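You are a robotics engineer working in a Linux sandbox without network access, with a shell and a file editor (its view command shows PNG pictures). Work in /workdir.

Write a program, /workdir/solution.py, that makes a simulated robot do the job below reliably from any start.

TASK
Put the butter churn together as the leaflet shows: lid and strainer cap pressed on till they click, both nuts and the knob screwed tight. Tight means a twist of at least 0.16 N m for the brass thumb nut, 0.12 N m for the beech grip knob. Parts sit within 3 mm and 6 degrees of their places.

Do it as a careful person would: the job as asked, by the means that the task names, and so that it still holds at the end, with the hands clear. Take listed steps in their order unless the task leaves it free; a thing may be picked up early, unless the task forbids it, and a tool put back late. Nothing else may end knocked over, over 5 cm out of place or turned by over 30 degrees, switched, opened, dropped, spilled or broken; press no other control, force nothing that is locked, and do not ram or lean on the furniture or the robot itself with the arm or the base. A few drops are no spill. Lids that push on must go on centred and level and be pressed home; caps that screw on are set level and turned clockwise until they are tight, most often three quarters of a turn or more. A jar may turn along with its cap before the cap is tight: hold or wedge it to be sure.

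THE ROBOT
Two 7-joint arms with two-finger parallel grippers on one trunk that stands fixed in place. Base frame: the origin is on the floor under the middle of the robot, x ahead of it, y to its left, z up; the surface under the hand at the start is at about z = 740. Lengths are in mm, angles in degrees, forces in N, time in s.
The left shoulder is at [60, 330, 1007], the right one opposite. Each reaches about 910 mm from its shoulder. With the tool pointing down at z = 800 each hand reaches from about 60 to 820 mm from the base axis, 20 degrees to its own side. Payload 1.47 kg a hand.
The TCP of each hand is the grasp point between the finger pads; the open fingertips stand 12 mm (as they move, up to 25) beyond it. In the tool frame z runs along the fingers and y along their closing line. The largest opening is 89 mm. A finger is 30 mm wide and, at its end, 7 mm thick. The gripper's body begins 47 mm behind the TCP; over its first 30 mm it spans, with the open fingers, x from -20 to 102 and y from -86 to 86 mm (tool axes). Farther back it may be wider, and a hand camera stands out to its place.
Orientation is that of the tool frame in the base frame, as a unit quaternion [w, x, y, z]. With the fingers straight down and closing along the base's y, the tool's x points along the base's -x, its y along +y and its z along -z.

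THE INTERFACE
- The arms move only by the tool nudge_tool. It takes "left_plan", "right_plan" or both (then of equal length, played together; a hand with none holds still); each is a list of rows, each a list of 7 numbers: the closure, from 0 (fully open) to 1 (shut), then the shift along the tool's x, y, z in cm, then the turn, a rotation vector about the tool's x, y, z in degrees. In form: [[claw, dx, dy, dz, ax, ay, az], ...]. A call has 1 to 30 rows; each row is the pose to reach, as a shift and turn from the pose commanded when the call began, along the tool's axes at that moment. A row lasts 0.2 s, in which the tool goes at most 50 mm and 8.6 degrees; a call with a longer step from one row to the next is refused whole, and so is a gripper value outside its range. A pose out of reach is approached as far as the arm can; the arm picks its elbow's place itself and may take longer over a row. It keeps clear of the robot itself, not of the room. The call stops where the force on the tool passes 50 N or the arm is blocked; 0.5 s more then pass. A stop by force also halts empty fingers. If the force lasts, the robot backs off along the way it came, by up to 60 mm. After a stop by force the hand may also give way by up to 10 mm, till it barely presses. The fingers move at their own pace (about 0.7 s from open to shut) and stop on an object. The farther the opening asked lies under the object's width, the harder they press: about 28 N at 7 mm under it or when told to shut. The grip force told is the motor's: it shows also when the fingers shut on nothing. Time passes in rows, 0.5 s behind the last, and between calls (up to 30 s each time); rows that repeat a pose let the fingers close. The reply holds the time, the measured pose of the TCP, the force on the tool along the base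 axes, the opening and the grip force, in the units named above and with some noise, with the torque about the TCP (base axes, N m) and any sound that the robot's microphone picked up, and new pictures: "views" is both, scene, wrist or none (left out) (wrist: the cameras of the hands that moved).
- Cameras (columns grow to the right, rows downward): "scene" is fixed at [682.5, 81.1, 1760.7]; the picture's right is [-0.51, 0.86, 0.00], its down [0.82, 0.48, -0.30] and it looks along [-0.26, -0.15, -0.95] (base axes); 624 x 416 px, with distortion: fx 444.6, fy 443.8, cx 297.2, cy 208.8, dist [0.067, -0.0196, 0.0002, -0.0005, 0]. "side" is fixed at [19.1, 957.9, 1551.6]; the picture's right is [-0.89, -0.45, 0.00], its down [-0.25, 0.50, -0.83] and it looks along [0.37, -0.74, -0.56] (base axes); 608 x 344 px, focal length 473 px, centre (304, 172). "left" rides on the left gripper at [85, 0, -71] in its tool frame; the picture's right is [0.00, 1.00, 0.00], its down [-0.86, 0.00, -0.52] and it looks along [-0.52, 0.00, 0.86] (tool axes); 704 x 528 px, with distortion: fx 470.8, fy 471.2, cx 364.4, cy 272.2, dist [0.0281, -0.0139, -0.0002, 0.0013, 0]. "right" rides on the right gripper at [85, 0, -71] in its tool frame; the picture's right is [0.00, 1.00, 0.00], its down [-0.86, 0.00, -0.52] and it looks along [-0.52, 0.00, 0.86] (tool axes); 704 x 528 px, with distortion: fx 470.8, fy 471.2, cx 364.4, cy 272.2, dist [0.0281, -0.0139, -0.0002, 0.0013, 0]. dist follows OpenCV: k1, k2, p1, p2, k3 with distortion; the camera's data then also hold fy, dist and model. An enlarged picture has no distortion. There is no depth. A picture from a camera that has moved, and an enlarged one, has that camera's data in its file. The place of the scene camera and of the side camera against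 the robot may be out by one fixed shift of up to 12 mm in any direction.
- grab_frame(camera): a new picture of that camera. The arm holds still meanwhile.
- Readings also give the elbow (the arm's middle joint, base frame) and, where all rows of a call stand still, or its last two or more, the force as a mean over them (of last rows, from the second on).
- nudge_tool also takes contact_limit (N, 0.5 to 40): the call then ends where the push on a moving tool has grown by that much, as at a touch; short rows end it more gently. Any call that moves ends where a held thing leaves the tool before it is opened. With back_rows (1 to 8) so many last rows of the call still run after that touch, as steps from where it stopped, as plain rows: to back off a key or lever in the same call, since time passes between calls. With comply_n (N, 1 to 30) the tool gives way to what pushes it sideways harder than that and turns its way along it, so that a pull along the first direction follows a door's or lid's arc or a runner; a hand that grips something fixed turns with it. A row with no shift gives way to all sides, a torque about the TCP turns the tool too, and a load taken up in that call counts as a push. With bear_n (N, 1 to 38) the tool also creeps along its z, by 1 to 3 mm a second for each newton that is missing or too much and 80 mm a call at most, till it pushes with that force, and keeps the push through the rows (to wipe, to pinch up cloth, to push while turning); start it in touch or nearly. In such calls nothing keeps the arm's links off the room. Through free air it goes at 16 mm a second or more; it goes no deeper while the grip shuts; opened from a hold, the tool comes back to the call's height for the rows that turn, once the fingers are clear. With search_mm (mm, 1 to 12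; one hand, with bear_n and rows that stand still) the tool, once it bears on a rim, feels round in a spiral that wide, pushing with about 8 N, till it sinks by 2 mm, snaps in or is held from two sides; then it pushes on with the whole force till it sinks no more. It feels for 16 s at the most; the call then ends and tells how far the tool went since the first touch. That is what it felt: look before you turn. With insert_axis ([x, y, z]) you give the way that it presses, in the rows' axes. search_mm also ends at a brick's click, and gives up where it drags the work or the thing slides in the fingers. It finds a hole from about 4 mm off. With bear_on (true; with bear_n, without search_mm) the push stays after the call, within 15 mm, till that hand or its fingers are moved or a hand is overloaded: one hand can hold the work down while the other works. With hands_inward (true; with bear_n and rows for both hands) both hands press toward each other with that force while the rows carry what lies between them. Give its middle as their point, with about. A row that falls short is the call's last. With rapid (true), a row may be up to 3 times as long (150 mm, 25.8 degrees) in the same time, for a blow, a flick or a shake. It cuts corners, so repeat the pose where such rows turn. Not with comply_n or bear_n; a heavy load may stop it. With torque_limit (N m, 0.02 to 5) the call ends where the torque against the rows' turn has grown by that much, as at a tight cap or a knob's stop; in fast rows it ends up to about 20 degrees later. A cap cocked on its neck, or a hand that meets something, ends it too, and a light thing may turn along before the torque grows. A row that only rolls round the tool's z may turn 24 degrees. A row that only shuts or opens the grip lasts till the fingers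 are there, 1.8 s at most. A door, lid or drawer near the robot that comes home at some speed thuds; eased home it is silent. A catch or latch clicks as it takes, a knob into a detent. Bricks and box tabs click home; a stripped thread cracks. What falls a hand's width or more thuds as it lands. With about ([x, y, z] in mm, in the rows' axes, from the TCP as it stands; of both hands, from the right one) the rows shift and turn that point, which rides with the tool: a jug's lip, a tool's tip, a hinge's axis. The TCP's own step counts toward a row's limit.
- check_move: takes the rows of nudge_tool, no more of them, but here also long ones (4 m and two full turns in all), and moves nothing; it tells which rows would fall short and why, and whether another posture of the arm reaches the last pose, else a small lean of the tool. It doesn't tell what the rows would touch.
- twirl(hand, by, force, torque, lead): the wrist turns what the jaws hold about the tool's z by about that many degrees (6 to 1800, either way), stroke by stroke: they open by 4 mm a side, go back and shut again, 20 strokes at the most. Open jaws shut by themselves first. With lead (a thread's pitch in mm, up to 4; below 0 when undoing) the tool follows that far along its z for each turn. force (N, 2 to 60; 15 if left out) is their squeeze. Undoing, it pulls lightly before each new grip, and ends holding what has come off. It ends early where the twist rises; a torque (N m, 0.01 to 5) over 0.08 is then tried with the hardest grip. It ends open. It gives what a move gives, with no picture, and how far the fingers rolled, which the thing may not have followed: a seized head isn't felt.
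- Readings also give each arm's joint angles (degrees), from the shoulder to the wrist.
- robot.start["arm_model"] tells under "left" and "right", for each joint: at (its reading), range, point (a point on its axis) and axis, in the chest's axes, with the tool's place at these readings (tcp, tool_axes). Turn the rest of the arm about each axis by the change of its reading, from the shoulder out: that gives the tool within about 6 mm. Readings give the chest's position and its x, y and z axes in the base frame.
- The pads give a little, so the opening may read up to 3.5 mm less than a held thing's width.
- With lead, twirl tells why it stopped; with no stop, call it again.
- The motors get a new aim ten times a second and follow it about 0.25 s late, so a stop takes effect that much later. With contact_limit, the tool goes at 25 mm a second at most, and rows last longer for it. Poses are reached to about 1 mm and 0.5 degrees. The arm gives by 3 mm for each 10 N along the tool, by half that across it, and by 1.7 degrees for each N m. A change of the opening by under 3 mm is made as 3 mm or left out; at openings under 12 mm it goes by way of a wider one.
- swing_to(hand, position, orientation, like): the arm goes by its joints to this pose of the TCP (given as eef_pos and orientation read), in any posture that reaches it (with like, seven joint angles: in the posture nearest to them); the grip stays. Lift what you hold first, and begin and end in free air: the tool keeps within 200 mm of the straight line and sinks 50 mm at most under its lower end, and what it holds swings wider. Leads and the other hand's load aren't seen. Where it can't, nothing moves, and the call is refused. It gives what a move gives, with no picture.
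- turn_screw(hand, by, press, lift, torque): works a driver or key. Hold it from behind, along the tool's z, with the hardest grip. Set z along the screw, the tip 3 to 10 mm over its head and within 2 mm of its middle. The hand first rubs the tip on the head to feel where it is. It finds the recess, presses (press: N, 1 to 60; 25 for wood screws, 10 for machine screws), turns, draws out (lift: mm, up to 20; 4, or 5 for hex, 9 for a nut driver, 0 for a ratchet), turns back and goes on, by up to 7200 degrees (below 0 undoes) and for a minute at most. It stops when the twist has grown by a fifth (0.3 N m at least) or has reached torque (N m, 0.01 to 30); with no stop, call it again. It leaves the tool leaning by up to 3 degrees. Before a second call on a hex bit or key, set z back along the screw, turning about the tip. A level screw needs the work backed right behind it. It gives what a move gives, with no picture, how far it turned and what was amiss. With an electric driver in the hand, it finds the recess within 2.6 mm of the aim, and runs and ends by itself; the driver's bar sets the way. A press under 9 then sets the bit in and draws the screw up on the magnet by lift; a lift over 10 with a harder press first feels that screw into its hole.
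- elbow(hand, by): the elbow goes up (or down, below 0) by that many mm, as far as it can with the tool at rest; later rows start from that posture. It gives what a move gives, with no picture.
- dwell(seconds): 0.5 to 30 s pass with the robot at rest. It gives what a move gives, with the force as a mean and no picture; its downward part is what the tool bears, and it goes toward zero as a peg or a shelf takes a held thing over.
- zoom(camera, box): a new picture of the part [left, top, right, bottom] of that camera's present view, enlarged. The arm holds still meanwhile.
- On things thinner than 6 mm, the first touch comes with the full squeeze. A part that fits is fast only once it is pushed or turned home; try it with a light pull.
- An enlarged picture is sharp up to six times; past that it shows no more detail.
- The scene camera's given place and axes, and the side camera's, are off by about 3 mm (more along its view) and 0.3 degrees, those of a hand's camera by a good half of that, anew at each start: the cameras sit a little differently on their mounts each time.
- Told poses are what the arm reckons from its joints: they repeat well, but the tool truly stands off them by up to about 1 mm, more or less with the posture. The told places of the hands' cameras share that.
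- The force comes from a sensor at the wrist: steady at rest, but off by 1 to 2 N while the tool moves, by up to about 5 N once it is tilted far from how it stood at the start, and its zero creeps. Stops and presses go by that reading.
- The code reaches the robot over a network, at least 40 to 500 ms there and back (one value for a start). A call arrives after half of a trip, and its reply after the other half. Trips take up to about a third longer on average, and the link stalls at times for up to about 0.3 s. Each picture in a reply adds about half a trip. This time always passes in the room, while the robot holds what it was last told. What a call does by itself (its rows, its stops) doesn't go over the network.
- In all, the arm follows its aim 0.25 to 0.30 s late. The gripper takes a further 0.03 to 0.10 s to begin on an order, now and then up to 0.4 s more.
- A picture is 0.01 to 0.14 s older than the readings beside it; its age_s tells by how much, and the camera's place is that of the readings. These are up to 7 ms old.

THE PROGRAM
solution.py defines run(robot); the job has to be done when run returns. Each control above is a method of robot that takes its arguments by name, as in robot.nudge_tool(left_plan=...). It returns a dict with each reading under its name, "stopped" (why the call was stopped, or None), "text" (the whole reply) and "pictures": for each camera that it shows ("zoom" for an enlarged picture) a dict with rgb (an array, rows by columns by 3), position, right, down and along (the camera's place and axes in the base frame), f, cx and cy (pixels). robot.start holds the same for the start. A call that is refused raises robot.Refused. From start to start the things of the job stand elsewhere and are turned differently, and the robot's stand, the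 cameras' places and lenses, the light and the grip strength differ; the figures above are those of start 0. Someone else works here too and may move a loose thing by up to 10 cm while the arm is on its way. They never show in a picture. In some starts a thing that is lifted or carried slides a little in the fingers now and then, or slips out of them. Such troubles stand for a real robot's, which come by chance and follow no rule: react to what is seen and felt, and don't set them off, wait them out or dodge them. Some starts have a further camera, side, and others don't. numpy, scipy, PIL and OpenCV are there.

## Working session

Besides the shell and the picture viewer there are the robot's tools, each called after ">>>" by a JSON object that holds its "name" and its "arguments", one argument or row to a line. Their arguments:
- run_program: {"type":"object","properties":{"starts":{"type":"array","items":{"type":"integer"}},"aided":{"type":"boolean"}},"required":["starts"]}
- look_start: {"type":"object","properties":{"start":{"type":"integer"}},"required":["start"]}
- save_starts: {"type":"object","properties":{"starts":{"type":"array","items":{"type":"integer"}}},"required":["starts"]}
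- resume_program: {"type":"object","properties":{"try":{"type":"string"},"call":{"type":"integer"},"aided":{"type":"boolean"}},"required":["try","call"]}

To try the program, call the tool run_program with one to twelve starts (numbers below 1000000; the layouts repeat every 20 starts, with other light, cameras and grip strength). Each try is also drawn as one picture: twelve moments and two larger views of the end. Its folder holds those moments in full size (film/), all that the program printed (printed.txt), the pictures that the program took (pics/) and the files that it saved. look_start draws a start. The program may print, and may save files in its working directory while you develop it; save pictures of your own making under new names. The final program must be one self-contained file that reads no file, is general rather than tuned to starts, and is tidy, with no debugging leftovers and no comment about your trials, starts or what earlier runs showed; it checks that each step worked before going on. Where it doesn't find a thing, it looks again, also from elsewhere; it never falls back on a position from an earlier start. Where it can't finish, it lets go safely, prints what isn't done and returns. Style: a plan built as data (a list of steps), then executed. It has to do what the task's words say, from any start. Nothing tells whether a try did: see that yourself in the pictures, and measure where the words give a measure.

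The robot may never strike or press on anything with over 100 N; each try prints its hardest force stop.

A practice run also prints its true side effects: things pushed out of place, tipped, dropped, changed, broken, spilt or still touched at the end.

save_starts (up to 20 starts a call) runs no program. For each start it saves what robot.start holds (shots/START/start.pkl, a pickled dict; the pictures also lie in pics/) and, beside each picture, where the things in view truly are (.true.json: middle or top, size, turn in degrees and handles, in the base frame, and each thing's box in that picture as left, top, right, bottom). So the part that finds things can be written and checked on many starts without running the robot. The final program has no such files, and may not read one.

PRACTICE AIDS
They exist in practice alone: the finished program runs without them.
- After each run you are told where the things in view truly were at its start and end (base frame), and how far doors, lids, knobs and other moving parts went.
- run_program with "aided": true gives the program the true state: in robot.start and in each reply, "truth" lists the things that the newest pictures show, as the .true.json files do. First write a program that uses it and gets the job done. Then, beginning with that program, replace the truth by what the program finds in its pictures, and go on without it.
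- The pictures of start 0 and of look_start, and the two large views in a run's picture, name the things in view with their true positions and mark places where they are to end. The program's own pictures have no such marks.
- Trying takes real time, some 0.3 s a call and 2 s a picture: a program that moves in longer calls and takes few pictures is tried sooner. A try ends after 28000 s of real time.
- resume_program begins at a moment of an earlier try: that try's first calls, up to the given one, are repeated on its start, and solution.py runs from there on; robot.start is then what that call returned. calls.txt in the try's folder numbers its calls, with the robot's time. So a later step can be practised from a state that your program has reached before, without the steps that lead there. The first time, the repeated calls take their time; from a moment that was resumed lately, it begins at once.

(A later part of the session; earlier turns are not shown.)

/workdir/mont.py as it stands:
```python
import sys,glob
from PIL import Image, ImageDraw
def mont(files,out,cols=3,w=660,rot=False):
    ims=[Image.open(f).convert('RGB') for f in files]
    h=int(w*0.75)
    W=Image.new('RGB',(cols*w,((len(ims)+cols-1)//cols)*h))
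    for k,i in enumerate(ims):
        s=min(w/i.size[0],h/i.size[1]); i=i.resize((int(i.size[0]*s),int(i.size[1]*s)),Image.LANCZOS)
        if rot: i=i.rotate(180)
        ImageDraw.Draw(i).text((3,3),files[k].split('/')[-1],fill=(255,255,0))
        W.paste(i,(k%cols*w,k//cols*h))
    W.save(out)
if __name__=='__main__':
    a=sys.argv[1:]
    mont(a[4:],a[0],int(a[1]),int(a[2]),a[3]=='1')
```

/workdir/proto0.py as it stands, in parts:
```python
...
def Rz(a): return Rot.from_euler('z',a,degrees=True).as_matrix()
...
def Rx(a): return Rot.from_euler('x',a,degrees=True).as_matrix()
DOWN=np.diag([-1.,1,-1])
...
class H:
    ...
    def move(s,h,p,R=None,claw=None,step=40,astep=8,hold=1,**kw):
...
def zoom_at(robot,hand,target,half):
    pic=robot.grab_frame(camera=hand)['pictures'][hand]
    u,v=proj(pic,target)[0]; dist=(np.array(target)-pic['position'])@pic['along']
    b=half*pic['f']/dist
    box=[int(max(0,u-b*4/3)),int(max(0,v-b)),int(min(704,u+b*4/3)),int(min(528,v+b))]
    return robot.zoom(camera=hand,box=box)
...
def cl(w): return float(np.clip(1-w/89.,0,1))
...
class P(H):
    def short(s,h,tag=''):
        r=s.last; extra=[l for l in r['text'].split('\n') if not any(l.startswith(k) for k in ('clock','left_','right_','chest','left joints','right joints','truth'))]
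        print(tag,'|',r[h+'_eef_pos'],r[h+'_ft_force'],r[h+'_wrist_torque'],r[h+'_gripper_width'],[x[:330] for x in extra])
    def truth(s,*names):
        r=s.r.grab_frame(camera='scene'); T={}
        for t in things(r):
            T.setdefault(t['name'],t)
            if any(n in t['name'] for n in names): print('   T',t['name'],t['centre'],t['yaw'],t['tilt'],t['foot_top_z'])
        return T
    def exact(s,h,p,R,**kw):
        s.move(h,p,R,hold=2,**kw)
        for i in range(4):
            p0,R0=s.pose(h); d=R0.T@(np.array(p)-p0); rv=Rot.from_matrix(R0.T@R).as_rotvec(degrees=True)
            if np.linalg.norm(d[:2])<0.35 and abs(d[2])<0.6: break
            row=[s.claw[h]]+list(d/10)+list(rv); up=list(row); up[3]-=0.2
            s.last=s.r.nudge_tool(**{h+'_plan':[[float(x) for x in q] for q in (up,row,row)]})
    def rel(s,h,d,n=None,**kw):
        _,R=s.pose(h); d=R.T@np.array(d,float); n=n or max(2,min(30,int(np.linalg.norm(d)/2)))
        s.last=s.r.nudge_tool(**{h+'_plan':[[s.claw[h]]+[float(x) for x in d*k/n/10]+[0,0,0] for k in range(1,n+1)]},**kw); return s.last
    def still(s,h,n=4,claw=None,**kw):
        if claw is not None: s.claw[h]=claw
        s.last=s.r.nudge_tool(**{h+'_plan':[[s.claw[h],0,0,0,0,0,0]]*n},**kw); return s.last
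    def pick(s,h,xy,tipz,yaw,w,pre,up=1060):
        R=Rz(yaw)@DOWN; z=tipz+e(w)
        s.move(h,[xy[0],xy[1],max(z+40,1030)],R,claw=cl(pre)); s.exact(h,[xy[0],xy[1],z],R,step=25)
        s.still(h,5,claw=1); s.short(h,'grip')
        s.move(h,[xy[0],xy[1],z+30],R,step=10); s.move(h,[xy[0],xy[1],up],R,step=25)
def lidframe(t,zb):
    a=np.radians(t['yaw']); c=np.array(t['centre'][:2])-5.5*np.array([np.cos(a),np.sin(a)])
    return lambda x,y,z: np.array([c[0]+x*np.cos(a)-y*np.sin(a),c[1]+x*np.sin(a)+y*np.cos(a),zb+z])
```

```bash
cd /workdir; head -22 runs/010_start0/printed.txt | cut -c1-260; tail -1 runs/010_start0/calls.txt
```

```text
grip | [439.1, 203.3, 915.7] [0.1, 0.2, 0.4] [0.03, 0.02, 0.0] 7.1 []
dasher down | [532.5, 13.5, 917.4] [0.1, 0.0, 0.0] [-0.01, 0.01, 0.0] 6.9 ["stopped in row 19 (left hand): the force on the tool changed by as much as was asked; the commanded pose now lies on the row's line, as far along as the tool got"]
   T glass churn jar [532.0, 14.0, 811.0] -103.0 0 [740.0, 882.0]
   T beech dasher [533.0, 14.0, 830.0] -90.0 0 [748.0, 912.0]
   T dasher block [439.0, 204.0, 753.0] -96.0 0 [740.0, 766.0]
   T glass churn jar [532.0, 14.0, 811.0] -103.0 0 [740.0, 882.0]
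   T beech dasher [533.0, 14.0, 830.0] -90.0 0 [748.0, 912.0]
   T dasher block [439.0, 204.0, 753.0] -96.0 0 [740.0, 766.0]
grip | [594.2, 162.5, 816.6] [-0.4, -0.5, 0.2] [0.15, -0.08, 0.0] 26.0 []
lid thread | [534.6, -40.0, 965.2] [-0.1, -0.1, -3.2] [-0.07, 0.0, 0.01] 26.0 []
centred | [532.0, -40.2, 964.9] [-0.1, 0.0, -2.9] [-0.08, 0.0, 0.0] 26.0 []
lid down | [532.0, -39.2, 948.3] [0.0, 0.9, -2.6] [-0.01, 0.03, 0.0] 26.0 ["stopped in row 10 (left hand): the force on the tool changed by as much as was asked; the commanded pose now lies on the row's line, as far along as the tool got"]
   T glass churn jar [532.0, 14.0, 811.0] -103.0 0 [740.0, 882.0]
   T beech dasher [532.0, 14.0, 830.0] -90.0 0 [748.0, 912.0]
   T red churn lid [532.0, 9.0, 918.0] -90.0 0 [871.0, 965.0]
   T dasher block [439.0, 204.0, 753.0] -96.0 0 [740.0, 766.0]
   T glass churn jar [532.0, 14.0, 811.0] -103.0 0 [740.0, 882.0]
   T beech dasher [532.0, 14.0, 830.0] -90.0 0 [748.0, 912.0]
   T red churn lid [532.0, 9.0, 918.0] -90.0 0 [871.0, 964.0]
   T dasher block [439.0, 204.0, 753.0] -96.0 0 [740.0, 766.0]
turned | [531.1, -40.4, 1017.6] [0.0, 0.0, -0.1] [0.0, 0.0, 0.0] 44.9 []
touch | [531.4, 14.4, 916.5] [-0.2, 0.0, 0.8] [0.01, -0.04, -0.01] 15.6 ["stopped in row 11 (left hand): the force on the tool changed by as much as was asked; the commanded pose now lies on the row's line, as far along as the tool got"]
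63 102.6 s zoom
```

```bash
cd /workdir
cat proto0.py > solution.py; cat >> solution.py <<'E'
def run(robot):
    h=P(robot); L='left'; Rr='right'; h.claw[L]=cl(16)
    T=h.truth()
    F=lidframe(T['red churn lid'],870); J=F(0,0,0)[:2]; print(J)
    h.move(L,[420,300,1100],Rz(180)@DOWN); h.move(L,[420,300,1100],Rz(90)@DOWN)
    R=Rz(-90)@DOWN
    W=T['brass washer']
    h.pick(Rr,W['centre'][:2],751.5,W['yaw']+90,23,36,up=1030)
    h.move(Rr,[*J,1030],R,step=25); h.exact(Rr,[*J,945],R,step=20); zoom_at(robot,Rr,[*J,915],30)
    h.rel(Rr,[0,0,-35],contact_limit=3); h.short(Rr,'washer down')
    h.still(Rr,4,claw=cl(30)); h.rel(Rr,[0,0,110],n=6); h.truth('washer','dasher')
    W=T['brass pinion']
    h.pick(Rr,W['centre'][:2],744,W['yaw'],23,40,up=1030)
    h.move(Rr,[*J,1030],R,step=25); h.exact(Rr,[*J,948],R,step=20); zoom_at(robot,Rr,[*J,915],30)
    h.rel(Rr,[0,0,-32],contact_limit=3); h.short(Rr,'pinion down')
    h.still(Rr,4,claw=cl(30)); h.rel(Rr,[0,0,110],n=6); h.truth('pinion','dasher')
    W=T['crank wheel']; a=np.radians(W['yaw']); u=np.array([np.cos(a),np.sin(a)])
    ax=np.array(W['centre'][:2])-11.5*u
    h.pick(Rr,ax+24*u,797,W['yaw'],15.6,32,up=1050)
    h.move(Rr,[J[0],J[1]-170,1050],R,step=25)
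    RH=Rx(90)@R
    x=57+13.5+25.1
    h.move(Rr,F(x,0,66-24+70),RH,step=25,astep=5); h.short(Rr,'upright'); print(h.last['right_joint angles'])
    h.exact(Rr,F(x,0,66-24+20),RH,step=20); robot.grab_frame(camera=Rr); robot.grab_frame(camera='side')
    h.rel(Rr,[0,0,-28],contact_limit=3); h.short(Rr,'wheel down'); h.truth('wheel','jar','pinion'); robot.grab_frame(camera=Rr)
    h.still(Rr,4,claw=cl(30)); h.short(Rr,'open');  h.truth('wheel','jar','pinion')
    h.rel(Rr,[0,-80,0],n=8); h.truth('wheel','jar','pinion'); robot.grab_frame(camera=Rr)
    h.move(Rr,[J[0],J[1]-200,1050],R,step=25); h.truth('wheel','jar','pinion')
E
```

```text
(no output)
```

>>> {"name": "resume_program", "arguments": {
  "try": "010_start0",
  "call": 63,
  "aided": true
}}

```text
start 0: the program ran to its end; ended at 220 s after 71 calls; force stops 0; side effects: none; picture: runs/011_start0/film.png
truly, at the start (base frame, mm): glass churn jar middle [532.0, 14.0, 811.0], turned -103.0 degrees; beech dasher middle [439.0, 204.0, 828.0], turned -76.0 degrees; brass washer middle [582.0, -298.0, 755.0], turned -59.0 degrees; brass pinion middle [453.0, -189.0, 748.0], turned -87.0 degrees; crank wheel middle [615.0, -184.0, 795.0], turned -106.0 degrees; red bearing bar middle [382.0, -248.0, 749.0], turned 28.0 degrees; red churn lid middle [594.0, 211.0, 786.0], turned -90.0 degrees; brass thumb nut middle [522.0, -236.0, 748.0], turned -106.0 degrees; brass thumb nut middle [462.0, -284.0, 748.0], turned -97.0 degrees; white strainer cap middle [469.0, 339.0, 748.0], turned -98.0 degrees; beech grip knob middle [574.0, 337.0, 768.0], turned -126.0 degrees; washer rest middle [582.0, -298.0, 747.0], turned -59.0 degrees; dasher block middle [439.0, 204.0, 753.0],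 turned -96.0 degrees
truly, at the end (base frame, mm): glass churn jar middle [537.0, 15.0, 811.0], turned -104.0 degrees; beech dasher middle [537.0, 15.0, 830.0], turned -91.0 degrees; brass washer middle [537.0, 15.0, 892.0], turned 179.0 degrees; brass pinion middle [536.0, 15.0, 901.0], turned -91.0 degrees; crank wheel middle [429.0, -113.0, 758.0], turned -123.0 degrees; red bearing bar middle [382.0, -248.0, 749.0], turned 28.0 degrees; red churn lid middle [537.0, 10.0, 917.0], turned -91.0 degrees; brass thumb nut middle [522.0, -236.0, 748.0], turned -106.0 degrees; brass thumb nut middle [462.0, -284.0, 748.0], turned -97.0 degrees; white strainer cap middle [469.0, 339.0, 748.0], turned -98.0 degrees; beech grip knob middle [574.0, 337.0, 768.0], turned -126.0 degrees; washer rest middle [582.0, -298.0, 747.0], turned -59.0 degrees; dasher block middle [439.0, 204.0, 753.0], turned -96.0 degrees; leaflet middle [798.0, -20.0, 873.0], turned -91.0 degrees
[533.   14.5]
grip | [581.8, -297.8, 777.0] [-0.2, 0.4, 0.2] [-0.06, -0.04, 0.02] 23.2 []
washer down | [532.2, 15.1, 915.4] [-0.3, 0.2, 0.3] [-0.03, -0.05, 0.01] 23.2 ["stopped in row 17 (right hand): the force on the tool changed by as much as was asked; the commanded pose now lies on the row's line, as far along as the tool got"]
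   T beech dasher [533.0, 14.0, 830.0] -90.0 0 [748.0, 912.0]
   T brass washer [533.0, 14.0, 892.0] -180.0 0 [890.0, 893.0]
   T dasher block [439.0, 204.0, 753.0] -96.0 0 [740.0, 766.0]
   T washer rest [582.0, -298.0, 747.0] -59.0 0 [740.0, 754.0]
grip | [453.2, -189.0, 768.7] [-0.3, 0.5, 0.5] [-0.06, -0.04, 0.01] 23.2 []
pinion down | [533.1, 14.2, 921.6] [-0.2, 0.5, 0.7] [-0.08, -0.02, 0.01] 23.2 ["stopped in row 16 (right hand): the force on the tool changed by as much as was asked; the commanded pose now lies on the row's line, as far along as the tool got"]
   T beech dasher [533.0, 14.0, 830.0] -90.0 0 [748.0, 912.0]
   T brass pinion [534.0, 14.0, 901.0] -90.0 0 [893.0, 909.0]
   T dasher block [439.0, 204.0, 753.0] -96.0 0 [740.0, 766.0]
grip | [611.1, -196.3, 822.8] [0.0, 0.7, 0.4] [0.0, -0.09, -0.01] 16.1 []
upright | [533.3, -81.1, 982.2] [0.4, -1.7, -1.2] [-0.14, -0.09, -0.13] 16.1 []
[111.7, -86.4, -93.3, 128.0, 9.5, 30.4, -100.2]
wheel down | [533.5, -81.8, 923.5] [-0.1, -2.3, -1.0] [-0.04, -0.03, -0.02] 16.1 ["stopped in row 7 (right hand): the force on the tool changed by as much as was asked; the commanded pose now lies on the row's line, as far along as the tool got"]
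   T glass churn jar [534.0, 27.0, 819.0] -102.0 10 [737.0, 900.0]
   T brass pinion [534.0, 43.0, 907.0] -89.0 10 [898.0, 917.0]
   T crank wheel [535.0, -57.0, 941.0] 90.0 137 [866.0, 1017.0]
open | [533.1, -80.6, 923.1] [0.1, 0.5, -2.0] [0.01, -0.05, -0.03] 29.7 []
   T glass churn jar [536.0, 12.0, 811.0] -105.0 0 [740.0, 882.0]
   T brass pinion [536.0, 11.0, 901.0] -93.0 0 [893.0, 909.0]
   T crank wheel [534.0, -112.0, 899.0] 88.0 166 [833.0, 965.0]
   T glass churn jar [536.0, 12.0, 811.0] -105.0 0 [740.0, 882.0]
   T brass pinion [536.0, 11.0, 901.0] -93.0 0 [893.0, 909.0]
   T crank wheel [534.0, -192.0, 899.0] 88.0 166 [833.0, 966.0]
   T glass churn jar [537.0, 15.0, 811.0] -104.0 0 [740.0, 882.0]
   T brass pinion [536.0, 15.0, 901.0] -91.0 0 [893.0, 909.0]
   T crank wheel [429.0, -113.0, 758.0] -123.0 119 [679.0, 837.0]
```

```bash
cd /workdir; ls runs/011_start0/pics/*.png | xargs -n1 basename | tr '\n' ' '; R=($(ls runs/011_start0/pics/*right.png)); S=($(ls runs/011_start0/pics/*side.png)); Z=($(ls runs/011_start0/pics/*zoom.png)); python3 mont.py /tmp/m1.png 2 640 1 ${Z[-2]} ${Z[-1]} ${R[-3]} ${R[-2]}; cat runs/011_start0/calls.txt | sed -n '95,125p' | tr '\n' ';'
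```

```text
081_zoom.png 082_scene.png 105_right.png 106_zoom.png 111_scene.png 127_right.png 128_zoom.png 133_scene.png 152_right.png 153_side.png 155_scene.png 156_right.png 158_scene.png 160_scene.png 161_right.png 163_scene.png 95 160.1 s nudge_tool;96 163.0 s nudge_tool;97 165.7 s nudge_tool;98 167.8 s nudge_tool;99 169.1 s nudge_tool;100 170.4 s nudge_tool;101 170.6 s grab_frame;102 170.8 s zoom;103 174.7 s nudge_tool;104 176.4 s nudge_tool;105 178.3 s nudge_tool;106 178.5 s grab_frame;107 180.7 s nudge_tool;108 183.6 s nudge_tool;109 184.9 s nudge_tool;110 186.2 s nudge_tool;111 187.5 s nudge_tool;112 188.8 s nudge_tool;113 190.9 s nudge_tool;114 192.4 s nudge_tool;115 194.9 s nudge_tool;116 196.6 s nudge_tool;117 201.3 s nudge_tool;118 203.0 s nudge_tool;119 204.3 s nudge_tool;120 205.6 s nudge_tool;121 206.9 s nudge_tool;122 208.2 s nudge_tool;123 208.3 s grab_frame;124 208.6 s grab_frame;125 210.7 s nudge_tool;
```

View /tmp/m1.png

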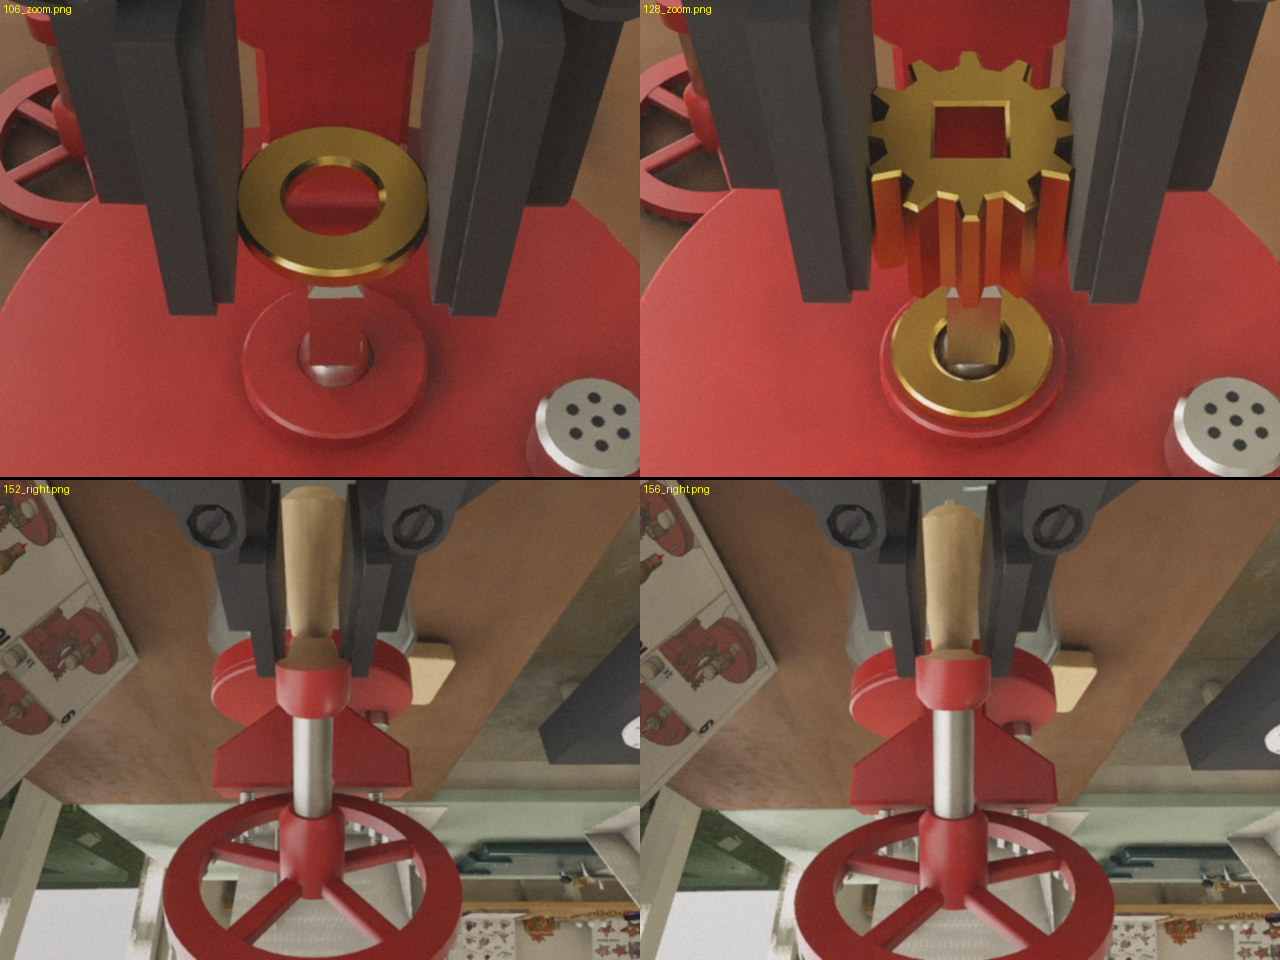

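```bash
cd /workdir
cat proto0.py > solution.py; cat >> solution.py <<'E'
def run(robot):
    h=P(robot); L='left'; Rr='right'; h.claw[L]=cl(16); h.claw[Rr]=cl(30)
    T=h.truth()
    F=lidframe(T['red churn lid'],870); J=F(0,0,0)[:2]; print(J)
    R=Rz(-90)@DOWN
    W=T['crank wheel']; a=np.radians(W['yaw']); u=np.array([np.cos(a),np.sin(a)])
    ax=np.array(W['centre'][:2])-11.5*u
    h.pick(Rr,ax+24*u,796,W['yaw'],15.6,32,up=1000)
    h.move(Rr,[J[0],J[1]-230,1020],R,step=25); h.truth('wheel')
    RH=Rx(90)@R
    x=56+13.5+25.1
    h.move(Rr,[J[0],J[1]-230,1020],RH,step=25,astep=5); h.short(Rr,'upright'); h.truth('wheel')
    h.move(Rr,F(x,0,66-24+90),RH,step=25,astep=5); h.short(Rr,'above'); print(h.last['right_joint angles'])
    h.exact(Rr,F(x,0,66-24+20),RH,step=20); robot.grab_frame(camera=Rr); h.truth('wheel','jar')
    h.rel(Rr,[0,0,-28],contact_limit=2); h.short(Rr,'wheel down'); h.truth('wheel','jar','pinion'); robot.grab_frame(camera=Rr)
    h.still(Rr,4,claw=cl(30)); h.short(Rr,'open');  h.truth('wheel','jar','pinion')
    h.rel(Rr,[0,-80,0],n=8); h.truth('wheel','jar','pinion'); robot.grab_frame(camera=Rr)
    h.move(Rr,[J[0],J[1]-200,1050],RH,step=25); h.move(Rr,[J[0],J[1]-200,1050],R,step=25); h.truth('wheel','jar','pinion')
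E
```

```text
(no output)
```

>>> {"name": "resume_program", "arguments": {
  "try": "011_start0",
  "call": 106,
  "aided": true
}}

```text
start 0: the program ran to its end; ended at 222 s after 31 calls; force stops 0; side effects: none; picture: runs/012_start0/film.png
truly, at the start (base frame, mm): glass churn jar middle [532.0, 14.0, 811.0], turned -103.0 degrees; beech dasher middle [439.0, 204.0, 828.0], turned -76.0 degrees; brass washer middle [582.0, -298.0, 755.0], turned -59.0 degrees; brass pinion middle [453.0, -189.0, 748.0], turned -87.0 degrees; crank wheel middle [615.0, -184.0, 795.0], turned -106.0 degrees; red bearing bar middle [382.0, -248.0, 749.0], turned 28.0 degrees; red churn lid middle [594.0, 211.0, 786.0], turned -90.0 degrees; brass thumb nut middle [522.0, -236.0, 748.0], turned -106.0 degrees; brass thumb nut middle [462.0, -284.0, 748.0], turned -97.0 degrees; white strainer cap middle [469.0, 339.0, 748.0], turned -98.0 degrees; beech grip knob middle [574.0, 337.0, 768.0], turned -126.0 degrees; washer rest middle [582.0, -298.0, 747.0], turned -59.0 degrees; dasher block middle [439.0, 204.0, 753.0], turned -96.0 degrees
truly, at the end (base frame, mm): glass churn jar middle [533.0, 14.0, 811.0], turned -103.0 degrees; beech dasher middle [533.0, 14.0, 830.0], turned -90.0 degrees; brass pinion middle [534.0, 14.0, 901.0], turned -90.0 degrees; crank wheel middle [533.0, -54.0, 925.0], turned 2.0 degrees; red bearing bar middle [382.0, -248.0, 749.0], turned 28.0 degrees; red churn lid middle [533.0, 9.0, 917.0], turned -90.0 degrees; brass thumb nut middle [522.0, -236.0, 748.0], turned -106.0 degrees; brass thumb nut middle [462.0, -284.0, 748.0], turned -97.0 degrees; white strainer cap middle [469.0, 339.0, 748.0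], turned -98.0 degrees; beech grip knob middle [574.0, 337.0, 768.0], turned -126.0 degrees; washer rest middle [582.0, -298.0, 747.0], turned -59.0 degrees; dasher block middle [439.0, 204.0, 753.0], turned -96.0 degrees; leaflet middle [798.0, -20.0, 873.0], turned -91.0 degrees
[533.   14.5]
grip | [611.6, -195.0, 820.8] [-0.3, 1.0, 0.6] [-0.13, -0.05, 0.01] 16.1 []
   T crank wheel [533.0, -204.0, 994.0] -90.0 0 [939.0, 1050.0]
upright | [532.9, -215.8, 1019.9] [0.0, 0.6, -1.8] [-0.17, -0.05, -0.05] 16.1 []
   T crank wheel [534.0, -191.0, 1032.0] -150.0 90 [980.0, 1084.0]
above | [533.5, -80.2, 1002.0] [-0.3, 0.8, -1.9] [-0.16, -0.06, -0.1] 16.1 []
[111.9, -81.0, -91.7, 127.4, 17.5, 31.8, -103.4]
   T glass churn jar [533.0, 14.0, 811.0] -103.0 0 [740.0, 882.0]
   T crank wheel [534.0, -55.0, 944.0] -101.0 89 [891.0, 997.0]
wheel down | [532.9, -79.3, 918.5] [-0.4, 0.8, -1.3] [-0.13, -0.06, -0.02] 16.1 ["stopped in row 9 (right hand): the force on the tool changed by as much as was asked; the commanded pose now lies on the row's line, as far along as the tool got"]
   T glass churn jar [533.0, 14.0, 811.0] -103.0 0 [740.0, 882.0]
   T brass pinion [534.0, 14.0, 901.0] -90.0 0 [893.0, 909.0]
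   T crank wheel [534.0, -55.0, 930.0] -98.0 89 [878.0, 983.0]
open | [533.0, -79.4, 918.6] [0.0, 0.7, 0.2] [-0.07, -0.05, -0.05] 29.9 []
   T glass churn jar [533.0, 14.0, 811.0] -103.0 0 [740.0, 882.0]
   T brass pinion [534.0, 14.0, 901.0] -90.0 0 [893.0, 909.0]
   T crank wheel [533.0, -54.0, 925.0] 2.0 90 [872.0, 977.0]
   T glass churn jar [533.0, 14.0, 811.0] -103.0 0 [740.0, 882.0]
   T brass pinion [534.0, 14.0, 901.0] -90.0 0 [893.0, 909.0]
   T crank wheel [533.0, -54.0, 925.0] 2.0 90 [872.0, 977.0]
   T glass churn jar [533.0, 14.0, 811.0] -103.0 0 [740.0, 882.0]
   T brass pinion [534.0, 14.0, 901.0] -90.0 0 [893.0, 909.0]
   T crank wheel [533.0, -54.0, 925.0] 2.0 90 [872.0, 977.0]
```

```bash
cd /workdir; tail -1 runs/012_start0/calls.txt
cat proto0.py > solution.py; cat >> solution.py <<'E'
def run(robot):
    h=P(robot); L='left'; Rr='right'; h.claw[L]=cl(16); h.claw[Rr]=cl(30)
    T=h.truth()
    F=lidframe(T['red churn lid'],870); J=F(0,0,0)[:2]; print(J)
    W=T['red bearing bar']; R=DOWN
    h.pick(Rr,W['centre'][:2],744.5,W['yaw']-90,26,40,up=1050)
    h.move(Rr,F(54,0,180),R,step=25); h.exact(Rr,F(54,0,128),R,step=20); robot.grab_frame(camera=Rr)
    h.rel(Rr,[0,0,-34],contact_limit=2); h.short(Rr,'bar down'); h.truth('bar','jar')
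    h.still(Rr,4,claw=cl(30)); h.rel(Rr,[0,0,80],n=6); h.truth('bar','jar','wheel')
    h.pick(Rr,[522,-236],750.5,0,22.3,40,up=1050)
    h.move(Rr,F(54,-24,180),R,step=25); h.exact(Rr,F(54,-24,135),R,step=20); robot.grab_frame(camera=Rr)
    h.rel(Rr,[0,0,-24],contact_limit=2); h.short(Rr,'nut down'); h.truth('nut','jar')
    for i in range(3):
        h.last=robot.twirl(hand=Rr,by=360,lead=2,torque=0.22); h.short(Rr,'twirl'); print(h.last['right_joint angles'],h.last['clock']); h.truth('nut','jar')
E
```

```text
137 222.1 s grab_frame
```

>>> {"name": "resume_program", "arguments": {
  "try": "012_start0",
  "call": 137,
  "aided": true
}}

```text
start 0: the program ran to its end; ended at 354 s after 41 calls; force stops 0; side effects: none; picture: runs/013_start0/film.png
truly, at the start (base frame, mm): glass churn jar middle [532.0, 14.0, 811.0], turned -103.0 degrees; beech dasher middle [439.0, 204.0, 828.0], turned -76.0 degrees; brass washer middle [582.0, -298.0, 755.0], turned -59.0 degrees; brass pinion middle [453.0, -189.0, 748.0], turned -87.0 degrees; crank wheel middle [615.0, -184.0, 795.0], turned -106.0 degrees; red bearing bar middle [382.0, -248.0, 749.0], turned 28.0 degrees; red churn lid middle [594.0, 211.0, 786.0], turned -90.0 degrees; brass thumb nut middle [522.0, -236.0, 748.0], turned -106.0 degrees; brass thumb nut middle [462.0, -284.0, 748.0], turned -97.0 degrees; white strainer cap middle [469.0, 339.0, 748.0], turned -98.0 degrees; beech grip knob middle [574.0, 337.0, 768.0], turned -126.0 degrees; washer rest middle [582.0, -298.0, 747.0], turned -59.0 degrees; dasher block middle [439.0, 204.0, 753.0], turned -96.0 degrees
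truly, at the end (base frame, mm): glass churn jar middle [532.0, 14.0, 811.0], turned -103.0 degrees; brass pinion middle [533.0, 14.0, 901.0], turned -91.0 degrees; crank wheel middle [532.0, -54.0, 925.0], turned 172.0 degrees; red bearing bar middle [532.0, -39.0, 951.0], turned 89.0 degrees; red churn lid middle [532.0, 9.0, 917.0], turned -91.0 degrees; brass thumb nut middle [508.0, -39.0, 964.0], turned -105.0 degrees; brass thumb nut middle [462.0, -284.0, 748.0], turned -97.0 degrees; white strainer cap middle [469.0, 339.0, 748.0], turned -98.0 degrees; beech grip knob middle [574.0, 337.0, 768.0], turned -126.0 degrees; leaflet middle [798.0, -20.0, 873.0], turned -91.0 degrees; dasher block middle [439.0, 204.0, 753.0], turned -96.0 degrees; washer rest middle [582.0, -298.0, 747.0], turned -59.0 degrees
[533.   14.5]
grip | [382.0, -248.0, 769.4] [-0.1, 1.0, 0.2] [-0.1, -0.06, 0.0] 26.0 []
bar down | [533.2, -39.1, 971.2] [-0.5, 0.8, 0.5] [-0.11, -0.09, 0.01] 26.0 ["stopped in row 15 (right hand): the force on the tool changed by as much as was asked; the commanded pose now lies on the row's line, as far along as the tool got"]
   T glass churn jar [533.0, 14.0, 811.0] -103.0 0 [740.0, 882.0]
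   T red bearing bar [534.0, -39.0, 952.0] 90.0 1 [942.0, 961.0]
   T glass churn jar [533.0, 14.0, 811.0] -103.0 0 [740.0, 882.0]
   T crank wheel [533.0, -54.0, 925.0] 2.0 90 [872.0, 977.0]
   T red bearing bar [534.0, -40.0, 951.0] 90.0 0 [942.0, 961.0]
grip | [522.1, -236.3, 775.7] [-0.3, 0.8, 0.1] [-0.09, -0.02, 0.0] 22.1 []
nut down | [508.7, -39.1, 996.2] [-0.1, 1.0, -0.4] [-0.09, -0.01, 0.01] 22.1 ["stopped in row 6 (right hand): the force on the tool changed by as much as was asked; the commanded pose now lies on the row's line, as far along as the tool got"]
   T glass churn jar [533.0, 14.0, 811.0] -103.0 0 [740.0, 882.0]
   T brass thumb nut [509.0, -40.0, 969.0] -105.0 0 [961.0, 978.0]
   T brass thumb nut [462.0, -284.0, 748.0] -97.0 0 [740.0, 757.0]
twirl | [509.1, -38.2, 995.4] [-0.1, 0.5, 0.2] [-0.07, -0.02, 0.0] 34.5 ['fingers rolled: 360.0', 'strokes: 3']
[153.9, -29.3, -106.4, 96.2, -28.4, 76.7, 52.5] 298.4
   T glass churn jar [533.0, 14.0, 811.0] -103.0 0 [740.0, 882.0]
   T brass thumb nut [509.0, -39.0, 966.0] -105.0 0 [958.0, 975.0]
   T brass thumb nut [462.0, -284.0, 748.0] -97.0 0 [740.0, 757.0]
twirl | [507.9, -38.3, 993.8] [-0.3, 0.6, 0.2] [-0.08, -0.05, 0.01] 34.5 ['fingers rolled: 360.0', 'strokes: 4']
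[151.4, -34.8, -100.3, 96.0, -34.1, 79.3, 56.3] 325.7
   T glass churn jar [532.0, 14.0, 811.0] -103.0 0 [740.0, 882.0]
   T brass thumb nut [508.0, -39.0, 965.0] -105.0 0 [957.0, 974.0]
   T brass thumb nut [462.0, -284.0, 748.0] -97.0 0 [740.0, 757.0]
twirl | [508.0, -38.7, 992.2] [-0.6, 0.6, 0.0] [-0.08, -0.08, 0.01] 34.5 ['fingers rolled: 360.0', 'strokes: 4']
[151.3, -35.3, -100.1, 96.1, -34.6, 79.4, 56.9] 353.6
   T glass churn jar [532.0, 14.0, 811.0] -103.0 0 [740.0, 882.0]
   T brass thumb nut [508.0, -39.0, 964.0] -105.0 0 [956.0, 973.0]
   T brass thumb nut [462.0, -284.0, 748.0] -97.0 0 [740.0, 757.0]
```

```bash
cd /workdir; tail -1 runs/013_start0/calls.txt; cat proto0.py > solution.py; cat >> solution.py <<'E'
def run(robot):
    h=P(robot); L='left'; Rr='right'; h.claw[L]=cl(16); h.claw[Rr]=cl(34)
    for i in range(6):
        h.last=robot.twirl(hand=Rr,by=360,lead=1.25,torque=0.22); h.short(Rr,'twirl'); print(h.last['right_joint angles'],h.last['clock'],h.last['stopped']); h.truth('nut','jar')
        if h.last['stopped'] or 'twist' in h.last['text']: break
    print(h.last['text']); print(list(h.last.keys()))
E
```

```text
178 353.7 s grab_frame
```

>>> {"name": "resume_program", "arguments": {
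  "try": "013_start0",
  "call": 178,
  "aided": true
}}

```text
start 0: the program ran to its end; ended at 501 s after 10 calls; force stops 0; side effects: none; picture: runs/014_start0/film.png
truly, at the start (base frame, mm): glass churn jar middle [532.0, 14.0, 811.0], turned -103.0 degrees; beech dasher middle [439.0, 204.0, 828.0], turned -76.0 degrees; brass washer middle [582.0, -298.0, 755.0], turned -59.0 degrees; brass pinion middle [453.0, -189.0, 748.0], turned -87.0 degrees; crank wheel middle [615.0, -184.0, 795.0], turned -106.0 degrees; red bearing bar middle [382.0, -248.0, 749.0], turned 28.0 degrees; red churn lid middle [594.0, 211.0, 786.0], turned -90.0 degrees; brass thumb nut middle [522.0, -236.0, 748.0], turned -106.0 degrees; brass thumb nut middle [462.0, -284.0, 748.0], turned -97.0 degrees; white strainer cap middle [469.0, 339.0, 748.0], turned -98.0 degrees; beech grip knob middle [574.0, 337.0, 768.0], turned -126.0 degrees; washer rest middle [582.0, -298.0, 747.0], turned -59.0 degrees; dasher block middle [439.0, 204.0, 753.0], turned -96.0 degrees
truly, at the end (base frame, mm): glass churn jar middle [603.0, -60.0, 811.0], turned 142.0 degrees; beech dasher middle [603.0, -60.0, 830.0], turned 156.0 degrees; brass pinion middle [604.0, -61.0, 901.0], turned 156.0 degrees; crank wheel middle [542.0, -32.0, 925.0], turned -116.0 degrees; red bearing bar middle [556.0, -38.0, 951.0], turned -26.0 degrees; red churn lid middle [599.0, -58.0, 917.0], turned 154.0 degrees; brass thumb nut middle [566.0, -16.0, 960.0], turned -166.0 degrees; brass thumb nut middle [462.0, -284.0, 748.0], turned -97.0 degrees; white strainer cap middle [469.0, 339.0, 748.0], turned -98.0 degrees; beech grip knob middle [574.0, 337.0, 768.0],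 turned -126.0 degrees; leaflet middle [798.0, -20.0, 873.0], turned -91.0 degrees; dasher block middle [439.0, 204.0, 753.0], turned -96.0 degrees; washer rest middle [582.0, -298.0, 747.0], turned -59.0 degrees
06.8, -39.0, 988.9] [-0.1, 0.7, 0.0] [-0.09, -0.03, 0.0] 34.5 ['fingers rolled: 360.0', 'strokes: 4']
[150.3, -35.1, -99.6, 97.4, -34.4, 78.0, 58.2] 436.7 None
   T glass churn jar [532.0, 14.0, 811.0] -103.0 0 [740.0, 882.0]
   T brass thumb nut [508.0, -39.0, 961.0] -106.0 0 [953.0, 970.0]
   T brass thumb nut [462.0, -284.0, 748.0] -97.0 0 [740.0, 757.0]
twirl | [508.7, -31.6, 987.5] [-0.1, 0.7, -0.3] [-0.07, -0.01, 0.0] 34.7 ['fingers rolled: 360.0', 'strokes: 7']
[153.5, -32.6, -104.3, 96.3, -30.9, 76.5, 61.2] 481.7 None
   T glass churn jar [568.0, -3.0, 811.0] -143.0 0 [740.0, 882.0]
   T brass thumb nut [515.0, -27.0, 960.0] -89.0 0 [952.0, 969.0]
   T brass thumb nut [462.0, -284.0, 748.0] -97.0 0 [740.0, 757.0]
twirl | [515.4, -31.0, 988.1] [-0.1, 1.0, -0.4] [-0.14, -0.03, 0.0] 0.0 ['fingers rolled: 62.0', 'strokes: 2', 'stopped: the grip shut on nothing']
[162.7, -23.7, -119.8, 95.8, -19.9, 72.6, 147.4] 500.3 the grip shut on nothing
   T glass churn jar [603.0, -60.0, 811.0] 142.0 0 [740.0, 882.0]
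   T brass thumb nut [566.0, -16.0, 960.0] -166.0 0 [952.0, 969.0]
   T brass thumb nut [462.0, -284.0, 748.0] -97.0 0 [740.0, 757.0]
clock: 500.3
left_eef_pos: [420.0, 299.9, 1100.0]
left_orientation: [0.001, 0.709, -0.706, 0.001]
left_ft_force: [0.1, -0.1, 0.4]
left_mean force: [-0.1, -0.14, 0.29]
left_wrist_torque: [0.02, 0.03, 0.01]
left_gripper_width: 15.6
left_gripper_force: 0.0
left_joint angles: [89.0, -51.4, -50.1, 113.8, -37.7, 101.7, -46.7]
left_elbow: [97.0, 539.2, 1215.9]
right_eef_pos: [515.4, -31.0, 988.1]
right_orientation: [0.002, -0.638, 0.77, 0.013]
right_ft_force: [-0.1, 1.0, -0.4]
right_mean force: [-0.12, 1.08, -0.29]
right_wrist_torque: [-0.14, -0.03, 0.0]
right_gripper_width: 0.0
right_gripper_force: 22.8
right_joint angles: [162.7, -23.7, -119.8, 95.8, -19.9, 72.6, 147.4]
right_elbow: [209.0, -329.0, 1265.0]
chest position: [-0.1, 0.2, 1007.0]
chest axes: [[1.0, 0.0, 0.0], [0.0, 1.0, 0.0], [0.0, 0.0, 1.0]]
fingers rolled: 62.0
strokes: 2
stopped: the grip shut on nothing
['stopped', 'text', 'clock', 'left_eef_pos', 'left_orientation', 'left_ft_force', 'left_mean force', 'left_wrist_torque', 'left_gripper_width', 'left_gripper_force', 'left_joint angles', 'left_elbow', 'right_eef_pos', 'right_orientation', 'right_ft_force', 'right_mean force', 'right_wrist_torque', 'right_gripper_width', 'right_gripper_force', 'right_joint angles', 'right_elbow', 'chest position', 'chest axes', 'fingers rolled', 'strokes', 'truth', 'pictures']
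```

```bash
cd /workdir; grep -v "462.0, -284" runs/014_start0/printed.txt | head -14 | cut -c1-300; tail -1 runs/014_start0/calls.txt
```

```text
twirl | [507.6, -38.8, 991.3] [-0.4, 0.6, 0.2] [-0.08, -0.06, 0.01] 34.5 ['fingers rolled: 360.0', 'strokes: 4']
[150.9, -35.0, -99.9, 96.7, -34.6, 78.7, 57.6] 381.7 None
   T glass churn jar [532.0, 14.0, 811.0] -103.0 0 [740.0, 882.0]
   T brass thumb nut [508.0, -39.0, 963.0] -106.0 0 [955.0, 972.0]
twirl | [506.7, -38.8, 990.0] [-0.6, 0.7, -0.2] [-0.09, -0.09, 0.0] 34.5 ['fingers rolled: 360.0', 'strokes: 4']
[150.4, -34.9, -99.7, 97.2, -34.3, 78.2, 57.9] 409.0 None
   T glass churn jar [532.0, 14.0, 811.0] -103.0 0 [740.0, 882.0]
   T brass thumb nut [508.0, -39.0, 962.0] -106.0 0 [954.0, 971.0]
twirl | [506.8, -39.0, 988.9] [-0.1, 0.7, 0.0] [-0.09, -0.03, 0.0] 34.5 ['fingers rolled: 360.0', 'strokes: 4']
[150.3, -35.1, -99.6, 97.4, -34.4, 78.0, 58.2] 436.7 None
   T glass churn jar [532.0, 14.0, 811.0] -103.0 0 [740.0, 882.0]
   T brass thumb nut [508.0, -39.0, 961.0] -106.0 0 [953.0, 970.0]
twirl | [508.7, -31.6, 987.5] [-0.1, 0.7, -0.3] [-0.07, -0.01, 0.0] 34.7 ['fingers rolled: 360.0', 'strokes: 7']
[153.5, -32.6, -104.3, 96.3, -30.9, 76.5, 61.2] 481.7 None
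188 500.5 s grab_frame
```

```bash
cd /workdir
cat >> proto0.py <<'E'
def stroke(h,hand,w,tq=0.12):
    sg=1 if hand=='right' else -1
    j=sg*h.last[hand+'_joint angles'][6]
    back=j+160; rows=[]; o=cl(w+7)
    nb=int(math.ceil(abs(back)/23.5)); nf=14
    if abs(back)>5:
        rows=[[o,0,0,0,0,0,0]]+[[o,0,0,0,0,0,-back*k/nb] for k in range(1,nb+1)]
        h.last=h.r.nudge_tool(**{hand+'_plan':rows})
    rows=[[cl(w-8),0,0,0,0,0,0]]*2+[[cl(w-8),0,0,0,0,0,320*k/nf] for k in range(1,nf+1)]
    h.last=h.r.nudge_tool(**{hand+'_plan':rows},torque_limit=tq); h.claw[hand]=cl(w-8)
    h.short(hand,'stroke'); print('    ',h.last[hand+'_joint angles'],h.last['clock'])
    return h.last['stopped']
def tighten(h,hand,n,step=3):
    for i in range(n):
        h.last=h.r.nudge_tool(**{hand+'_plan':[[1,0,0,0,0,0,step]]*3}); h.claw[hand]=1
        print('tq',h.last[hand+'_joint angles'][6],h.last[hand+'_wrist_torque'],h.last[hand+'_ft_force'],h.last[hand+'_gripper_width'],[l for l in h.last['text'].split('\n') if 'heard' in l])
E
cat proto0.py > solution.py; cat >> solution.py <<'E'
def run(robot):
    h=P(robot); L='left'; Rr='right'; h.claw[L]=cl(16); h.claw[Rr]=cl(34)
    T=h.truth()
    F=lidframe(T['red churn lid'],870); J=F(0,0,0)[:2]; print(J)
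    h.move(L,[480,300,1050],Rz(180)@DOWN); h.move(L,[480,300,1050],Rz(270)@DOWN)
    RL=Rx(-45)@Rz(270)@DOWN
    tip=lambda p: p-RL[:,2]*25
    h.move(L,tip(F(-130,-10,90)),RL,claw=cl(4)); h.exact(L,tip(F(-55,-10,45)),RL,step=20); h.short(L,'over'); print(h.last['left_joint angles'])
    h.rel(L,[0,0,-30],contact_limit=3); h.short(L,'touch')
    h.rel(L,[0,0,-3],n=3); h.short(L,'press'); h.truth('jar','nut')
    robot.grab_frame(camera=L); robot.grab_frame(camera='side')
    for i in range(8):
        s=stroke(h,Rr,22.3); 
        if s: break
    h.truth('jar','nut')
    tighten(h,Rr,14,4)
    h.truth('jar','nut'); h.short(L,'left')
E
```

```text
(no output)
```

>>> {"name": "resume_program", "arguments": {
  "try": "013_start0",
  "call": 178,
  "aided": true
}}

```text
start 0: the program ran to its end; ended at 428 s after 35 calls; force stops 0; side effects: ch lid is still touched; picture: runs/015_start0/film.png
truly, at the start (base frame, mm): glass churn jar middle [532.0, 14.0, 811.0], turned -103.0 degrees; beech dasher middle [439.0, 204.0, 828.0], turned -76.0 degrees; brass washer middle [582.0, -298.0, 755.0], turned -59.0 degrees; brass pinion middle [453.0, -189.0, 748.0], turned -87.0 degrees; crank wheel middle [615.0, -184.0, 795.0], turned -106.0 degrees; red bearing bar middle [382.0, -248.0, 749.0], turned 28.0 degrees; red churn lid middle [594.0, 211.0, 786.0], turned -90.0 degrees; brass thumb nut middle [522.0, -236.0, 748.0], turned -106.0 degrees; brass thumb nut middle [462.0, -284.0, 748.0], turned -97.0 degrees; white strainer cap middle [469.0, 339.0, 748.0], turned -98.0 degrees; beech grip knob middle [574.0, 337.0, 768.0], turned -126.0 degrees; washer rest middle [582.0, -298.0, 747.0], turned -59.0 degrees; dasher block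 middle [439.0, 204.0, 753.0], turned -96.0 degrees
truly, at the end (base frame, mm): glass churn jar middle [532.0, 14.0, 811.0], turned -103.0 degrees; beech dasher middle [533.0, 14.0, 830.0], turned -91.0 degrees; brass washer middle [533.0, 14.0, 892.0], turned 179.0 degrees; brass pinion middle [533.0, 14.0, 901.0], turned -91.0 degrees; crank wheel middle [532.0, -54.0, 924.0], turned 2.0 degrees; red bearing bar middle [532.0, -39.0, 951.0], turned 89.0 degrees; red churn lid middle [532.0, 9.0, 917.0], turned -91.0 degrees; brass thumb nut middle [508.0, -39.0, 961.0], turned -68.0 degrees; brass thumb nut middle [462.0, -284.0, 748.0], turned -97.0 degrees; white strainer cap middle [469.0, 339.0, 748.0], turned -98.0 degrees; beech grip knob middle [574.0, 337.0, 768.0], turned -126.0 degrees; dasher block middle [439.0, 204.0, 753.0], turned -96.0 degrees; leaflet middle [798.0, -20.0, 873.0], turned -91.0 degrees; washer rest middle [582.0, -298.0, 747.0], turned -59.0 degrees
[532.1  14.5]
over | [523.3, 87.4, 932.8] [0.4, 0.8, -0.7] [-0.16, 0.07, -0.05] 3.2 []
[73.4, 18.1, -66.4, 120.8, 70.2, 68.1, 59.8]
touch | [522.9, 86.9, 903.1] [0.4, 0.6, -0.4] [-0.1, 0.05, -0.05] 3.2 []
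press | [523.9, 87.7, 902.1] [-1.0, 1.6, 4.4] [-0.19, -0.02, -0.03] 3.2 []
   T glass churn jar [532.0, 14.0, 811.0] -103.0 0 [740.0, 882.0]
   T brass thumb nut [508.0, -39.0, 964.0] -105.0 0 [956.0, 973.0]
   T brass thumb nut [462.0, -284.0, 748.0] -97.0 0 [740.0, 757.0]
stroke | [507.1, -39.0, 992.0] [-1.5, -2.3, 0.9] [-0.11, -0.08, 0.03] 22.3 []
     [159.9, -21.6, -117.6, 97.8, -19.3, 73.0, 150.4] 380.9
stroke | [507.3, -39.0, 991.5] [0.5, 1.4, -2.1] [-0.08, -0.08, -0.01] 22.8 []
     [160.4, -21.3, -118.3, 97.8, -18.9, 72.8, 159.2] 391.6
stroke | [507.4, -38.7, 991.6] [0.5, 1.2, -2.1] [-0.09, -0.09, -0.01] 22.1 []
     [160.8, -21.4, -118.7, 97.6, -18.9, 73.0, 160.1] 402.0
stroke | [506.4, -37.6, 994.7] [-0.9, 0.6, 0.8] [-0.06, -0.05, 0.0] 14.7 ['stopped in row 7 (right hand): the held thing left the tool; the commanded pose is now the measured one']
     [150.4, -53.0, -85.1, 94.4, -52.3, 91.1, -36.1] 409.6
   T glass churn jar [532.0, 14.0, 811.0] -103.0 0 [740.0, 882.0]
   T brass thumb nut [508.0, -39.0, 961.0] -68.0 0 [953.0, 970.0]
   T brass thumb nut [462.0, -284.0, 748.0] -97.0 0 [740.0, 757.0]
tq -32.8 [-0.08, -0.08, 0.0] [-0.4, 0.6, -0.3] 0.0 []
tq -29.1 [-0.08, -0.07, 0.01] [-0.4, 0.6, -0.2] 0.0 []
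tq -25.3 [-0.07, -0.1, 0.01] [-0.6, 0.6, -0.2] 0.0 []
tq -21.7 [-0.09, -0.09, 0.01] [-0.6, 0.6, -0.2] 0.0 []
tq -17.9 [-0.1, -0.11, 0.01] [-0.6, 0.8, 0.1] 0.0 []
tq -14.5 [-0.08, -0.08, 0.0] [-0.4, 0.6, 0.0] 0.0 []
tq -10.8 [-0.05, -0.09, 0.0] [-0.5, 0.4, -0.3] 0.0 []
tq -7.0 [-0.08, -0.07, 0.0] [-0.4, 0.6, 0.0] 0.0 []
tq -3.4 [-0.11, -0.08, 0.01] [-0.5, 0.8, -0.3] 0.0 []
tq 0.1 [-0.11, -0.11, 0.01] [-0.6, 0.8, 0.1] 0.0 []
tq 3.7 [-0.13, -0.09, 0.0] [-0.5, 0.9, -0.1] 0.0 []
tq 8.0 [-0.03, -0.08, 0.0] [-0.5, 0.3, -0.1] 0.0 []
tq 11.6 [-0.09, -0.01, 0.0] [0.0, 0.7, -0.4] 0.0 []
tq 15.2 [-0.09, -0.05, 0.0] [-0.3, 0.6, -0.5] 0.0 []
   T glass churn jar [532.0, 14.0, 811.0] -103.0 0 [740.0, 882.0]
   T brass thumb nut [508.0, -39.0, 961.0] -68.0 0 [953.0, 970.0]
   T brass thumb nut [462.0, -284.0, 748.0] -97.0 0 [740.0, 757.0]
left | [523.4, 88.3, 901.2] [0.3, 0.6, 0.0] [-0.08, 0.06, -0.05] 3.2 []
```

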